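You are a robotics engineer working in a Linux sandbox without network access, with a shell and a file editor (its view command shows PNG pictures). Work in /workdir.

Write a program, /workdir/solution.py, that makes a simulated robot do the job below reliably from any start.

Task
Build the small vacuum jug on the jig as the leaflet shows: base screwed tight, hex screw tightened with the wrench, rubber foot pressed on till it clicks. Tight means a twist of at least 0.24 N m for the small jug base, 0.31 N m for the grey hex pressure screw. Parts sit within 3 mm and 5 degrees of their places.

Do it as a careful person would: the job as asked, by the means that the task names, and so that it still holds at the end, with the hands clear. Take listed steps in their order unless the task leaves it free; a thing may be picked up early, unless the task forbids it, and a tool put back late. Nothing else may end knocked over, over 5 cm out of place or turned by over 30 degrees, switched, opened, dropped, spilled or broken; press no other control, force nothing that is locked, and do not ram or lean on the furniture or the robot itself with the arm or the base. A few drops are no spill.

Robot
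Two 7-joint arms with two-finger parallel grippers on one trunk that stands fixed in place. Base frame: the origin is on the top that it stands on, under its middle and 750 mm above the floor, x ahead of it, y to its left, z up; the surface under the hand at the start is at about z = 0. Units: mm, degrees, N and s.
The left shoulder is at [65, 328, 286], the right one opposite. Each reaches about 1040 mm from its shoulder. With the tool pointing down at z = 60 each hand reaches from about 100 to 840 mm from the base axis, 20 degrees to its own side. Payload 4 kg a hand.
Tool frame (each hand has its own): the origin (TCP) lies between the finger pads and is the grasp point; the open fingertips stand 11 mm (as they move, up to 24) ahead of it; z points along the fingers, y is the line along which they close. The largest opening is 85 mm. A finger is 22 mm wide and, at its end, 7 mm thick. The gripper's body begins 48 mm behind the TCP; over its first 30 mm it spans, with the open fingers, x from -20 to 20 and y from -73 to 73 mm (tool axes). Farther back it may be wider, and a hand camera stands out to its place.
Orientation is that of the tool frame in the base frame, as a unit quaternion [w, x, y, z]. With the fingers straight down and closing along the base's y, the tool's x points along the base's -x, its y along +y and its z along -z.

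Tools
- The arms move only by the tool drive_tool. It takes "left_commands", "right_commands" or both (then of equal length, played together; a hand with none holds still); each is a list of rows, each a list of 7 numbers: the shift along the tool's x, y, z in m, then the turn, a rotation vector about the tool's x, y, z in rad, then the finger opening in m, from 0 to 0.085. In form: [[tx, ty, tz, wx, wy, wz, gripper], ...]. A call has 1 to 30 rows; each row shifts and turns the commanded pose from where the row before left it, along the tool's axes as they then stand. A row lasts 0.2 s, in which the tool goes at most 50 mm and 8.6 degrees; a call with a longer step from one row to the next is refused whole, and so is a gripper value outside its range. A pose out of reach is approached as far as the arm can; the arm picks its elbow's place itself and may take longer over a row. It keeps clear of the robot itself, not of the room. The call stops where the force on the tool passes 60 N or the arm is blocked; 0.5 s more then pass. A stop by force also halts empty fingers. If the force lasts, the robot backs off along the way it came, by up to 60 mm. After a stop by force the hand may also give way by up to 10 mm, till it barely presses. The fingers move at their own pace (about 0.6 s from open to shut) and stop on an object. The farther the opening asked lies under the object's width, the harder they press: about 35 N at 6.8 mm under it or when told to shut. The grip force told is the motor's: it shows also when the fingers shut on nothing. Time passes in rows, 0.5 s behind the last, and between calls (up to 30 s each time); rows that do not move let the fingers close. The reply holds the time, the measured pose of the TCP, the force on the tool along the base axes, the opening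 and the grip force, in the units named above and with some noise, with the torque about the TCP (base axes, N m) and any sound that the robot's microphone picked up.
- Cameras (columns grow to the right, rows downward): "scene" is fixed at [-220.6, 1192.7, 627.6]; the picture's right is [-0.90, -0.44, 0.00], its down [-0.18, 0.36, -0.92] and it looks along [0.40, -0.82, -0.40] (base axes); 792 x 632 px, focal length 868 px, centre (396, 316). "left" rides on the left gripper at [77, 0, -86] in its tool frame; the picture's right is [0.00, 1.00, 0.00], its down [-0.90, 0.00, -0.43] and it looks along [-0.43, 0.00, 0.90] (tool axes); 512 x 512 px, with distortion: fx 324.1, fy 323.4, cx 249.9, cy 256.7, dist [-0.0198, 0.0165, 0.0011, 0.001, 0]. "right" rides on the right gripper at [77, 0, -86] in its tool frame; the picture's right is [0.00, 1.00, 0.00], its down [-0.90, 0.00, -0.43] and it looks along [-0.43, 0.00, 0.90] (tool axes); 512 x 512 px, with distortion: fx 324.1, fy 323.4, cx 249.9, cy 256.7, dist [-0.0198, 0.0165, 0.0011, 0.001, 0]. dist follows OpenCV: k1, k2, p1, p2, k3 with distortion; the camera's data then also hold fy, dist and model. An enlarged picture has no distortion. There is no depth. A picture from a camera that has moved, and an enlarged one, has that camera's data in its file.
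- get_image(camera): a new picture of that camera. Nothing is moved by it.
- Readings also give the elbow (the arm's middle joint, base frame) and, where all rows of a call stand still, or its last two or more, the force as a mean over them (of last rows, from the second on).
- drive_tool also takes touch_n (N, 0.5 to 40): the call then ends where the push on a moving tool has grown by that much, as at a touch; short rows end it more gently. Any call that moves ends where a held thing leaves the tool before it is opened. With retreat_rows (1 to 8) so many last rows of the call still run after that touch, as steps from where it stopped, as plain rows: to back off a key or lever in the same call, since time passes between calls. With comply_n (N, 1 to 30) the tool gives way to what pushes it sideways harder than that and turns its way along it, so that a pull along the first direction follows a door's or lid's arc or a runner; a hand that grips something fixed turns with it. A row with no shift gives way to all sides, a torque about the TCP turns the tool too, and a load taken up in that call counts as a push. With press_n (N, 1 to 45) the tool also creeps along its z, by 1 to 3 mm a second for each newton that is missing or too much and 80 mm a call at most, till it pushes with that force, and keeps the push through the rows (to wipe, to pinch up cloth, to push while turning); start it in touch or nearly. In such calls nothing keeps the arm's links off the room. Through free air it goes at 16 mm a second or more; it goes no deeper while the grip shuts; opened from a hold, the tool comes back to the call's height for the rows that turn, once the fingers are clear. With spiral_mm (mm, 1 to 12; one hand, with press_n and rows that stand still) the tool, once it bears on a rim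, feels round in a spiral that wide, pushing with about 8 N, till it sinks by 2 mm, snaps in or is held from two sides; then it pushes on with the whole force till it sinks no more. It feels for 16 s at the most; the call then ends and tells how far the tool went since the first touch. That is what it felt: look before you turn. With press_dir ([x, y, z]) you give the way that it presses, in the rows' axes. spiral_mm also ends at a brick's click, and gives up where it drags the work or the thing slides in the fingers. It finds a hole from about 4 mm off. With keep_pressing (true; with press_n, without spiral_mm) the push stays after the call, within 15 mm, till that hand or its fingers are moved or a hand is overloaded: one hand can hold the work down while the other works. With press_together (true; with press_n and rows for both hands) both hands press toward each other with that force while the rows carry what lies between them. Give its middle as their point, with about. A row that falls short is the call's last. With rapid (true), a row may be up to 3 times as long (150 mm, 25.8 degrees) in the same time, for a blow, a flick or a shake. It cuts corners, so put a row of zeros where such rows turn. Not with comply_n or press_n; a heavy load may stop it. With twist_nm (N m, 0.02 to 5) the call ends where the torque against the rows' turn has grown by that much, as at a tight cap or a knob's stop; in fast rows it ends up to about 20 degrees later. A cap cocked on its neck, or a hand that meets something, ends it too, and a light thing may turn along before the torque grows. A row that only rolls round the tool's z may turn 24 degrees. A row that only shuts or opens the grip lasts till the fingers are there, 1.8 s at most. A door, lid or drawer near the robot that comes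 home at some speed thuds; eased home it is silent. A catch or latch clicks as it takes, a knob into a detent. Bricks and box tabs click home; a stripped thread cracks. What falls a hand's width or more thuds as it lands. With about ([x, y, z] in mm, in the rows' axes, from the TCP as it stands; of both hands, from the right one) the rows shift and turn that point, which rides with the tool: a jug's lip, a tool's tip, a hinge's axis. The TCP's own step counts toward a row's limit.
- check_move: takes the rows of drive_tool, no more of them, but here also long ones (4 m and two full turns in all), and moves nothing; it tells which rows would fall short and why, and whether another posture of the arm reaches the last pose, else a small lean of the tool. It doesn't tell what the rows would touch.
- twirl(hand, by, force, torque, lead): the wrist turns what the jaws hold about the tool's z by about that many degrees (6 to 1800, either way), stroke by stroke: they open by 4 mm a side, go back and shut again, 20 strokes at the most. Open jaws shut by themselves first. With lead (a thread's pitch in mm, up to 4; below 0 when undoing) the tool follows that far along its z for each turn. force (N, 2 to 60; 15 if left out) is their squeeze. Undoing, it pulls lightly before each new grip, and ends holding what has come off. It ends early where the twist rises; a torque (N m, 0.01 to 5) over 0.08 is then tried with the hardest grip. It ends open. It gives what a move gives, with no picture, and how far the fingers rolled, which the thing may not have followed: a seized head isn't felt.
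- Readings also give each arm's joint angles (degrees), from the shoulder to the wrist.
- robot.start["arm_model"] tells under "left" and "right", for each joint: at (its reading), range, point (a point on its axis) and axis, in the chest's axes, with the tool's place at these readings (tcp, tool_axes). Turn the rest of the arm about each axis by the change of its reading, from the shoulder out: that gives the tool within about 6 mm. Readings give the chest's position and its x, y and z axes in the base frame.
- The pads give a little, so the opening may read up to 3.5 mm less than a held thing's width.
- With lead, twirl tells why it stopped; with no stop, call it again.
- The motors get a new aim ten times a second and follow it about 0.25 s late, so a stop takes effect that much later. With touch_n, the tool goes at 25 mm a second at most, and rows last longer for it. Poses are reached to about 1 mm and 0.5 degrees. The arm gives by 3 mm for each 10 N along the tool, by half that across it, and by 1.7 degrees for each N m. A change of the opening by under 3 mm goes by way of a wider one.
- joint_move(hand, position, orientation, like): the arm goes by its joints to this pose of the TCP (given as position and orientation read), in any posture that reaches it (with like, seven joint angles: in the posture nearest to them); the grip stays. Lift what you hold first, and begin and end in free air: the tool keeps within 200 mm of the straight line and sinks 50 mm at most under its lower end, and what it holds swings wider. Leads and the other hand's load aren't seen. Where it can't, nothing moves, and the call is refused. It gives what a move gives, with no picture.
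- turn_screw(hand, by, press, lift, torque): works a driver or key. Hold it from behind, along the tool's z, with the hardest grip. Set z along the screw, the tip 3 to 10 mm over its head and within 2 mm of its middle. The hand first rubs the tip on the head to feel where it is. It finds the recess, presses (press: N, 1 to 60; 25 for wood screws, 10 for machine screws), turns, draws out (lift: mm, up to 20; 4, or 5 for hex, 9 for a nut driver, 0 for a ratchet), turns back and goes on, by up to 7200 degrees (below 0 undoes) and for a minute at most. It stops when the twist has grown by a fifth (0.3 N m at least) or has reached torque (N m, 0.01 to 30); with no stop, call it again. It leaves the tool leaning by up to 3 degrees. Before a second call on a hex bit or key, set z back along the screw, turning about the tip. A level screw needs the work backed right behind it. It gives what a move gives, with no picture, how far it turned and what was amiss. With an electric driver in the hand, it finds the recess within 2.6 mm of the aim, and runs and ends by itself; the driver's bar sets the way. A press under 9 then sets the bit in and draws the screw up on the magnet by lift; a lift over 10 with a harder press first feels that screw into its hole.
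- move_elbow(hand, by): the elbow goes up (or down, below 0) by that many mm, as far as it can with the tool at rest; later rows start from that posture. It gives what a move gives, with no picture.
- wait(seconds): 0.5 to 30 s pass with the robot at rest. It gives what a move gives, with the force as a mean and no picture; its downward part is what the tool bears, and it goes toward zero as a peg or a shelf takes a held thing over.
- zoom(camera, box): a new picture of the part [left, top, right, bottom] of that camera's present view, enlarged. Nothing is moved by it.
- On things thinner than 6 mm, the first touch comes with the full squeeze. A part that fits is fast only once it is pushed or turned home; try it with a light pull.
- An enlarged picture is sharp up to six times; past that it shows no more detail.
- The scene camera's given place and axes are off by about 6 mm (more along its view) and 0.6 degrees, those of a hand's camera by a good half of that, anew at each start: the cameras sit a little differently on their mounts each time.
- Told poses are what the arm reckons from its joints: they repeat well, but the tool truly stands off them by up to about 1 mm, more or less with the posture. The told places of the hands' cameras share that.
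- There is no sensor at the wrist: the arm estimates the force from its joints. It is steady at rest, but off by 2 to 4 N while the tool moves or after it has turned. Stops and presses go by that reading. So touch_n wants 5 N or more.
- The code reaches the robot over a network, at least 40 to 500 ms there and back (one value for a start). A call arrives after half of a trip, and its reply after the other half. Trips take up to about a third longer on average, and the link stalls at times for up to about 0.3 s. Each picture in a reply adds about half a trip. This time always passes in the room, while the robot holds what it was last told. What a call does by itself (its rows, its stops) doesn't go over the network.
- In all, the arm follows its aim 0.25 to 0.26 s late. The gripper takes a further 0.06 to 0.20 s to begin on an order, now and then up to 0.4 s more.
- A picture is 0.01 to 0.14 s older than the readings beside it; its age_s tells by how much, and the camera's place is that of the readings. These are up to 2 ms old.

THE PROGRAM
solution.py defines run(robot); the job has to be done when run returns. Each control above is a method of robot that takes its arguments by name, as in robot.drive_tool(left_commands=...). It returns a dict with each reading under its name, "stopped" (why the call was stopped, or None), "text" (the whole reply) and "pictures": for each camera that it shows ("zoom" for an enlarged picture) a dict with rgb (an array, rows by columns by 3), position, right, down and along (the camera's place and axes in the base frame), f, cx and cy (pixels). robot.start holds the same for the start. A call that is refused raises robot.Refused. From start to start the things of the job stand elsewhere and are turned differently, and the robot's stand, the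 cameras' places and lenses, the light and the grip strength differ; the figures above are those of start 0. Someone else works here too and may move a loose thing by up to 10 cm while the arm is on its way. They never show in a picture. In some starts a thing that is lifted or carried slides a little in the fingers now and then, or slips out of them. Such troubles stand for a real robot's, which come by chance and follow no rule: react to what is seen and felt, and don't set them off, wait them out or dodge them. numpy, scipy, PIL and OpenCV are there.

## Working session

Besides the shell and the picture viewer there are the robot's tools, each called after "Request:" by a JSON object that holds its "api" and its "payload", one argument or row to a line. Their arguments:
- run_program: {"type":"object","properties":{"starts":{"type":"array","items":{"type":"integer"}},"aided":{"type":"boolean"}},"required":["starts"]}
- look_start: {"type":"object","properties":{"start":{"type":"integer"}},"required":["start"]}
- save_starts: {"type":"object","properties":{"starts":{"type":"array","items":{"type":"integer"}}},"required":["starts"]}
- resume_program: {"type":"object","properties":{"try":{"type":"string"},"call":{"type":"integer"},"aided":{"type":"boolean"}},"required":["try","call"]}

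Start 0 reads:
time: 0.0
left_position: [408.2, 359.1, 326.4]
left_orientation: [0.001, -0.001, 1.0, 0.0]
left_wrist_force: [0.0, 0.0, 0.0]
left_moment: [0.0, 0.0, 0.0]
left_opening: 85.3
left_grip_force: 0.1
left_joint angles: [110.4, -32.8, 80.3, 98.4, 32.4, 88.1, 146.9]
left_elbow: [148.1, 535.2, 643.1]
right_position: [375.7, -16.3, 338.3]
right_orientation: [0.0, 0.0, 1.0, 0.0]
right_wrist_force: [0.0, 0.0, 0.0]
right_moment: [0.0, 0.0, 0.0]
right_opening: 85.3
right_grip_force: 0.1
right_joint angles: [44.9, 18.4, 0.4, 78.4, -0.2, 83.2, 135.5]
right_elbow: [157.9, -240.0, 685.0]
chest position: [0.0, -0.3, 285.9]
chest axes: [[1.0, 0.0004, 0.0], [-0.0004, 1.0, 0.0], [0.0, 0.0, 1.0]]
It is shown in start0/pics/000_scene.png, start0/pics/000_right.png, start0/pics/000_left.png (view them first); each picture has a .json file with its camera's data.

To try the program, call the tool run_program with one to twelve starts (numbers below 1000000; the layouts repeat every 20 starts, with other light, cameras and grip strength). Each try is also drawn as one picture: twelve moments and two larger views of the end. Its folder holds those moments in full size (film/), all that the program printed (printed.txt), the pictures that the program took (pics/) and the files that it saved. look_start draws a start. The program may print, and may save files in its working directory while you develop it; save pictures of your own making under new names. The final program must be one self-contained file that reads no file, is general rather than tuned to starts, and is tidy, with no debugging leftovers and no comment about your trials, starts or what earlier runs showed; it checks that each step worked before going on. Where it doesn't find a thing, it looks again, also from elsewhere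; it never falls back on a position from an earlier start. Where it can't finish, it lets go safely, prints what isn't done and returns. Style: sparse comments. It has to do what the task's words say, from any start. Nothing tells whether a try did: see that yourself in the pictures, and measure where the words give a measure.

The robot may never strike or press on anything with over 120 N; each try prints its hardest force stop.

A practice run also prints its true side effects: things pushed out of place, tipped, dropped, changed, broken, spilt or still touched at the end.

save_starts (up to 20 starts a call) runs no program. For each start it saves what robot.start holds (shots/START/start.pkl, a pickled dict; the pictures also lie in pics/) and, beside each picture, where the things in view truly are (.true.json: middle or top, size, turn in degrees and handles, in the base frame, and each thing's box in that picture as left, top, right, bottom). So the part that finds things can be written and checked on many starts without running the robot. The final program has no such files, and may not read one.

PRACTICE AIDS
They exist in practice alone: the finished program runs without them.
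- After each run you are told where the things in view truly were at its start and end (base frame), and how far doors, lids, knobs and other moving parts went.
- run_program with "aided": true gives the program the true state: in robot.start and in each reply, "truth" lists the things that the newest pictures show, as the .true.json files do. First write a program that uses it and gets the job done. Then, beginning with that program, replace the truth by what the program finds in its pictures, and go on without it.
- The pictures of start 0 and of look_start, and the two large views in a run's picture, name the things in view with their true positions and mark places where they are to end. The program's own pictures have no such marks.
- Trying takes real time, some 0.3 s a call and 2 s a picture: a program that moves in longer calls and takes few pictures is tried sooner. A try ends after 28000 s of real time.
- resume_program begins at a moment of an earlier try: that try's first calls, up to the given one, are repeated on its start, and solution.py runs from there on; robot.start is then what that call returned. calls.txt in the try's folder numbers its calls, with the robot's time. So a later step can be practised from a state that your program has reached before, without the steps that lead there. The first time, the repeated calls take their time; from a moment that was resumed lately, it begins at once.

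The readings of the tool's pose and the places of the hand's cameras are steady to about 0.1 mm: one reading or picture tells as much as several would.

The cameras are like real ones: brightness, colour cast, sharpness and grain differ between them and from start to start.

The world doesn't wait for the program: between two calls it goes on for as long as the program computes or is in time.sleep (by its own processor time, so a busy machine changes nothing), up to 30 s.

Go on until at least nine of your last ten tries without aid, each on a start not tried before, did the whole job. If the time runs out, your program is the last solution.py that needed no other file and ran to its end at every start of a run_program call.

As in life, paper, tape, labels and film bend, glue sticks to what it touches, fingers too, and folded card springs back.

```bash
cd /workdir; ls -laR . | head -50; cat start0/pics/*.json; nproc; free -g
```

```text
.:
total 16
drwxr-xr-x  4 agent agent 4096 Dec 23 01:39 .
drwxr-xr-x 22 root  root  4096 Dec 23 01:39 ..
drwxr-xr-x  2 agent agent 4096 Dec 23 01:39 pics
drwxr-xr-x  3 agent agent 4096 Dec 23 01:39 start0

./pics:
total 8
drwxr-xr-x 2 agent agent 4096 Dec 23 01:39 .
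drwxr-xr-x 4 agent agent 4096 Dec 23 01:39 ..

./start0:
total 12
drwxr-xr-x 3 agent agent 4096 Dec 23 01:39 .
drwxr-xr-x 4 agent agent 4096 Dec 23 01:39 ..
drwxr-xr-x 2 agent agent 4096 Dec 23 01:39 pics

./start0/pics:
total 1448
drwxr-xr-x 2 agent agent   4096 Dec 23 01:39 .
drwxr-xr-x 3 agent agent   4096 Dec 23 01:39 ..
-rw-r--r-- 1 agent agent    270 Jan  1  1970 000_left.json
-rw-r--r-- 1 agent agent 375285 Jan  1  1970 000_left.png
-rw-r--r-- 1 agent agent    271 Jan  1  1970 000_right.json
-rw-r--r-- 1 agent agent 314629 Jan  1  1970 000_right.png
-rw-r--r-- 1 agent agent    193 Jan  1  1970 000_scene.json
-rw-r--r-- 1 agent agent 766394 Jan  1  1970 000_scene.png
{"position": [332.2, 358.6, 411.7], "right": [0.0004, 1.0, -0.0011], "down": [0.9021, 0.0001, 0.4316], "along": [0.4316, -0.0012, -0.9021], "f": 324.1, "cx": 249.9, "cy": 256.7, "fy": 323.4, "dist": [-0.0198, 0.0165, 0.0011, 0.001, 0], "model": "radial", "age_s": 0.025}{"position": [298.7, -17.5, 424.2], "right": [0.0009, 1.0, -0.0007], "down": [0.9025, -0.0005, 0.4308], "along": [0.4308, -0.0011, -0.9025], "f": 324.1, "cx": 249.9, "cy": 256.7, "fy": 323.4, "dist": [-0.0198, 0.0165, 0.0011, 0.001, 0], "model": "radial", "age_s": 0.027}{"position": [-220.6, 1192.7, 627.6], "right": [-0.8994, -0.4372, 0.0], "down": [-0.1763, 0.3628, -0.915], "along": [0.4, -0.823, -0.4034], "f": 868.2, "cx": 396.0, "cy": 316.0, "age_s": 0.051}2
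               total        used        free      shared  buff/cache   available
Mem:               3           0           3           0           0           3
Swap:              0           0           0
```

View /workdir/start0/pics/000_scene.png

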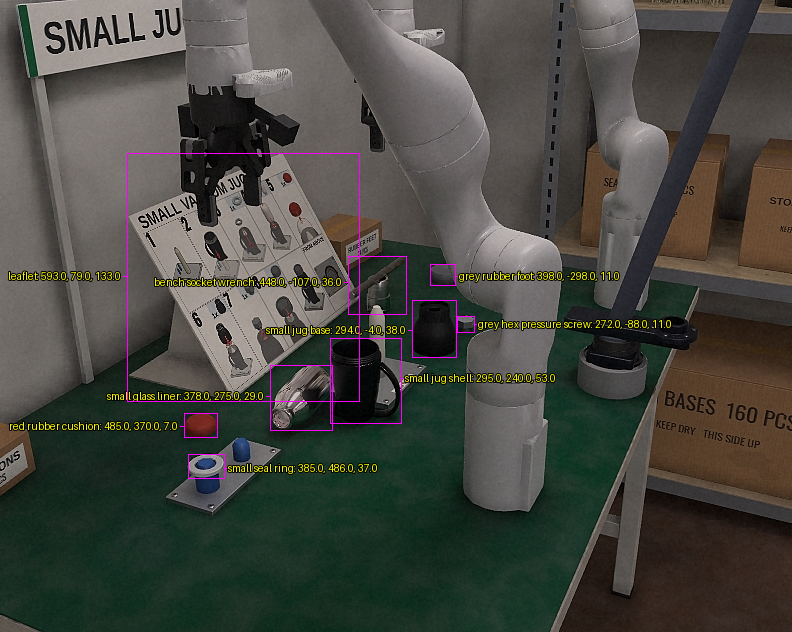

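View /workdir/start0/pics/000_right.png

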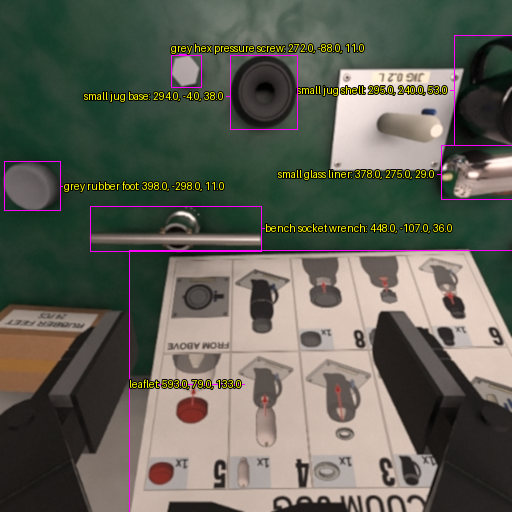

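View /workdir/start0/pics/000_left.png

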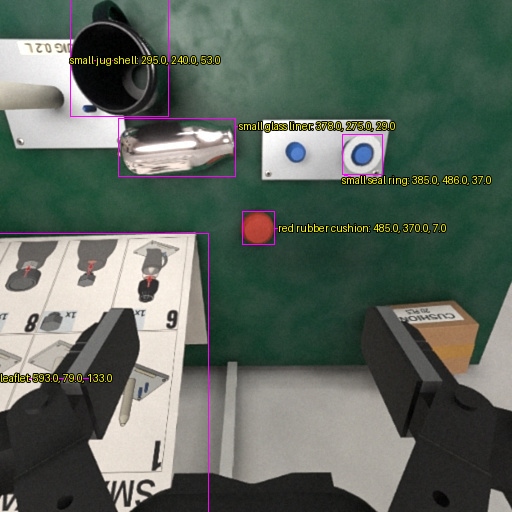

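Request:
{"api": "save_starts", "payload": {
  "starts": [0,1,2,3,4,5,6,7,8,9,10,11,12,13,14,15,16,17,18,19]
}}

```text
shots/0: start.pkl, pics/000_scene.true.json, pics/000_right.true.json, pics/000_left.true.json
shots/1: start.pkl, pics/000_scene.true.json, pics/000_right.true.json, pics/000_left.true.json
shots/2: start.pkl, pics/000_scene.true.json, pics/000_right.true.json, pics/000_left.true.json
shots/3: start.pkl, pics/000_scene.true.json, pics/000_right.true.json, pics/000_left.true.json
shots/4: start.pkl, pics/000_scene.true.json, pics/000_right.true.json, pics/000_left.true.json
shots/5: start.pkl, pics/000_scene.true.json, pics/000_right.true.json, pics/000_left.true.json
shots/6: start.pkl, pics/000_scene.true.json, pics/000_right.true.json, pics/000_left.true.json
shots/7: start.pkl, pics/000_scene.true.json, pics/000_right.true.json, pics/000_left.true.json
shots/8: start.pkl, pics/000_scene.true.json, pics/000_right.true.json, pics/000_left.true.json
shots/9: start.pkl, pics/000_scene.true.json, pics/000_right.true.json, pics/000_left.true.json
shots/10: start.pkl, pics/000_scene.true.json, pics/000_right.true.json, pics/000_left.true.json
shots/11: start.pkl, pics/000_scene.true.json, pics/000_right.true.json, pics/000_left.true.json
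shots/12: start.pkl, pics/000_scene.true.json, pics/000_right.true.json, pics/000_left.true.json
shots/13: start.pkl, pics/000_scene.true.json, pics/000_right.true.json, pics/000_left.true.json
shots/14: start.pkl, pics/000_scene.true.json, pics/000_right.true.json, pics/000_left.true.json
shots/15: start.pkl, pics/000_scene.true.json, pics/000_right.true.json, pics/000_left.true.json
shots/16: start.pkl, pics/000_scene.true.json, pics/000_right.true.json, pics/000_left.true.json
shots/17: start.pkl, pics/000_scene.true.json, pics/000_right.true.json, pics/000_left.true.json
shots/18: start.pkl, pics/000_scene.true.json, pics/000_right.true.json, pics/000_left.true.json
shots/19: start.pkl, pics/000_scene.true.json, pics/000_right.true.json, pics/000_left.true.json
```

```bash
cd /workdir; ls -R shots/0; cat shots/0/pics/000_scene.true.json; echo; python3 -c "
import pickle
d=pickle.load(open('shots/0/start.pkl','rb'))
for k,v in d.items():
    if k=='pictures':
        for c,p in v.items(): print(c,{a:(b if a!='rgb' else b.shape) for a,b in p.items()})
    else: print(k,repr(v))
"; python3 -c "
import sys,cv2,scipy,numpy;print(sys.version,cv2.__version__,scipy.__version__,numpy.__version__)"; pip list 2>/dev/null
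```

```text
shots/0:
pics
start.pkl

shots/0/pics:
000_left.json
000_left.png
000_left.true.json
000_right.json
000_right.png
000_right.true.json
000_scene.json
000_scene.png
000_scene.true.json
{"time_s": 0.0, "things": [{"name": "small jug shell", "centre": [295.0, 240.0, 53.0], "size": [101.0, 72.0, 106.0], "yaw": 17.0, "tilt": 0, "foot_top_z": [0.0, 106.0], "handles": [[250.0, 227.0, 40.0]], "box": [330, 338, 401, 423]}, {"name": "small seal ring", "centre": [385.0, 486.0, 37.0], "size": [43.0, 43.0, 6.0], "yaw": -90.0, "tilt": 0, "foot_top_z": [34.0, 40.0], "box": [188, 454, 224, 478]}, {"name": "small glass liner", "centre": [378.0, 275.0, 29.0], "size": [57.0, 57.0, 132.0], "yaw": -174.0, "tilt": 90, "foot_top_z": [-9.0, 67.0], "box": [270, 365, 332, 430]}, {"name": "red rubber cushion", "centre": [485.0, 370.0, 7.0], "size": [43.0, 43.0, 15.0], "yaw": 145.0, "tilt": 0, "foot_top_z": [0.0, 15.0], "box": [184, 413, 217, 437]}, {"name": "small jug base", "centre": [294.0, -4.0, 38.0], "size": [72.0, 72.0, 75.0], "yaw": -98.0, "tilt": 0, "foot_top_z": [0.0, 75.0], "handles": [[294.0, -4.0, 65.0]], "box": [412, 300, 456, 357]}, {"name": "grey hex pressure screw", "centre": [272.0, -88.0, 11.0], "size": [31.0, 27.0, 22.0], "yaw": 160.0, "tilt": 0, "foot_top_z": [0.0, 22.0], "box": [457, 316, 474, 332]}, {"name": "grey rubber foot", "centre": [398.0, -298.0, 11.0], "size": [58.0, 58.0, 22.0], "yaw": -42.0, "tilt": 0, "foot_top_z": [0.0, 22.0], "box": [430, 264, 455, 285]}, {"name": "bench socket wrench", "centre": [448.0, -107.0, 36.0], "size": [200.0, 43.0, 72.0], "yaw": -91.0, "tilt": 0, "foot_top_z": [0.0, 72.0], "handles": [[448.0, -107.0, 65.0]], "box": [348, 256, 406, 314]}, {"name": "leaflet", "centre": [593.0, 79.0, 133.0], "size": [420.0, 193.0, 265.0], "yaw":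 -89.0, "tilt": 0, "foot_top_z": [0.0, 265.0], "box": [127, 153, 359, 401]}]}
stopped None
text 'time: 0.0\nleft_position: [408.2, 359.1, 326.4]\nleft_orientation: [0.001, -0.001, 1.0, 0.0]\nleft_wrist_force: [0.0, 0.0, 0.0]\nleft_moment: [0.0, 0.0, 0.0]\nleft_opening: 85.3\nleft_grip_force: 0.1\nleft_joint angles: [110.4, -32.8, 80.3, 98.4, 32.4, 88.1, 146.9]\nleft_elbow: [148.1, 535.2, 643.1]\nright_position: [375.7, -16.3, 338.3]\nright_orientation: [0.0, 0.0, 1.0, 0.0]\nright_wrist_force: [0.0, 0.0, 0.0]\nright_moment: [0.0, 0.0, 0.0]\nright_opening: 85.3\nright_grip_force: 0.1\nright_joint angles: [44.9, 18.4, 0.4, 78.4, -0.2, 83.2, 135.5]\nright_elbow: [157.9, -240.0, 685.0]\nchest position: [0.0, -0.3, 285.9]\nchest axes: [[1.0, 0.0004, 0.0], [-0.0004, 1.0, 0.0], [0.0, 0.0, 1.0]]'
time 0.0
left_position [408.2, 359.1, 326.4]
left_orientation [0.001, -0.001, 1.0, 0.0]
left_wrist_force [0.0, 0.0, 0.0]
left_moment [0.0, 0.0, 0.0]
left_opening 85.3
left_grip_force 0.1
left_joint angles [110.4, -32.8, 80.3, 98.4, 32.4, 88.1, 146.9]
left_elbow [148.1, 535.2, 643.1]
right_position [375.7, -16.3, 338.3]
right_orientation [0.0, 0.0, 1.0, 0.0]
right_wrist_force [0.0, 0.0, 0.0]
right_moment [0.0, 0.0, 0.0]
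right_opening 85.3
right_grip_force 0.1
right_joint angles [44.9, 18.4, 0.4, 78.4, -0.2, 83.2, 135.5]
right_elbow [157.9, -240.0, 685.0]
chest position [0.0, -0.3, 285.9]
chest axes [[1.0, 0.0004, 0.0], [-0.0004, 1.0, 0.0], [0.0, 0.0, 1.0]]
scene {'position': array([-220.6, 1192.7,  627.6]), 'right': array([-0.8994, -0.4372,  0.    ]), 'down': array([-0.1763,  0.3628, -0.915 ]), 'along': array([ 0.4   , -0.823 , -0.4034]), 'f': 868.2, 'cx': 396.0, 'cy': 316.0, 'age_s': 0.051, 'rgb': (632, 792, 3)}
right {'position': array([298.7, -17.5, 424.2]), 'right': array([ 9.e-04,  1.e+00, -7.e-04]), 'down': array([ 9.025e-01, -5.000e-04,  4.308e-01]), 'along': array([ 0.4308, -0.0011, -0.9025]), 'f': 324.1, 'cx': 249.9, 'cy': 256.7, 'fy': 323.4, 'dist': array([-0.0198,  0.0165,  0.0011,  0.001 ,  0.    ]), 'model': 'radial', 'age_s': 0.027, 'rgb': (512, 512, 3)}
left {'position': array([332.2, 358.6, 411.7]), 'right': array([ 4.0e-04,  1.0e+00, -1.1e-03]), 'down': array([9.021e-01, 1.000e-04, 4.316e-01]), 'along': array([ 0.4316, -0.0012, -0.9021]), 'f': 324.1, 'cx': 249.9, 'cy': 256.7, 'fy': 323.4, 'dist': array([-0.0198,  0.0165,  0.0011,  0.001 ,  0.    ]), 'model': 'radial', 'age_s': 0.025, 'rgb': (512, 512, 3)}
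arm_model {'left': {'at': [110.4, -32.85, 80.29, 98.37, 32.36, 88.12, 146.91], 'range': [[-175.0, 175.0], [-126.0, 126.0], [-175.0, 175.0], [2.0, 145.0], [-175.0, 175.0], [-117.0, 117.0], [-175.0, 175.0]], 'point': [[60.0, 330.0, -128.3], [65.0, 328.1, 0.0], [110.8, 432.9, 176.8], [147.7, 535.3, 356.9], [319.5, 417.0, 353.7], [408.1, 359.1, 350.4], [408.2, 359.0, 182.9]], 'axis': [[0.0, 0.0, -1.0], [0.9373, -0.3485, 0.0], [0.189, 0.5084, 0.8401], [0.4466, 0.7174, -0.5347], [0.8377, -0.5452, -0.0317], [0.5455, 0.8381, 0.0004], [0.0011, -0.0002, -1.0]], 'slides': [False, False, False, False, False, False, False], 'tcp': [408.4, 358.9, 40.9], 'tool_axes': [[-1.0, -0.0005, -0.0011], [-0.0005, 1.0, -0.0002], [0.0011, -0.0002, -1.0]]}, 'right': {'at': [44.92, 18.38, 0.44, 78.41, -0.15, 83.19, 135.52], 'range': [[-175.0, 175.0], [-126.0, 126.0], [-175.0, 175.0], [2.0, 145.0], [-175.0, 175.0], [-117.0, 117.0], [-175.0, 175.0]], 'point': [[60.0, -330.0, -128.3], [63.8, -333.8, 0.0], [115.3, -291.5, 199.7], [157.8, -240.1, 399.3], [301.0, -90.5, 374.6], [375.9, -16.7, 362.1], [375.8, -16.5, 194.6]], 'axis': [[0.0, 0.0, 1.0], [-0.7061, 0.7081, 0.0], [-0.2233, -0.2227, -0.949], [-0.7009, 0.7132, -0.0024], [-0.7084, -0.6958, 0.1183], [-0.7007, 0.7135, 0.0003], [-0.0001, -0.0004, 1.0]], 'slides': [False, False, False, False, False, False, False], 'tcp': [375.8, -16.4, 52.6], 'tool_axes': [[-1.0, 0.0, -0.0001], [0.0, 1.0, 0.0004], [0.0001, 0.0004, -1.0]]}}
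3.13.15 (main, Aug  5 2026, 12:25:43) [GCC 15.3.0] 4.12.0 1.16.1 2.3.5
```

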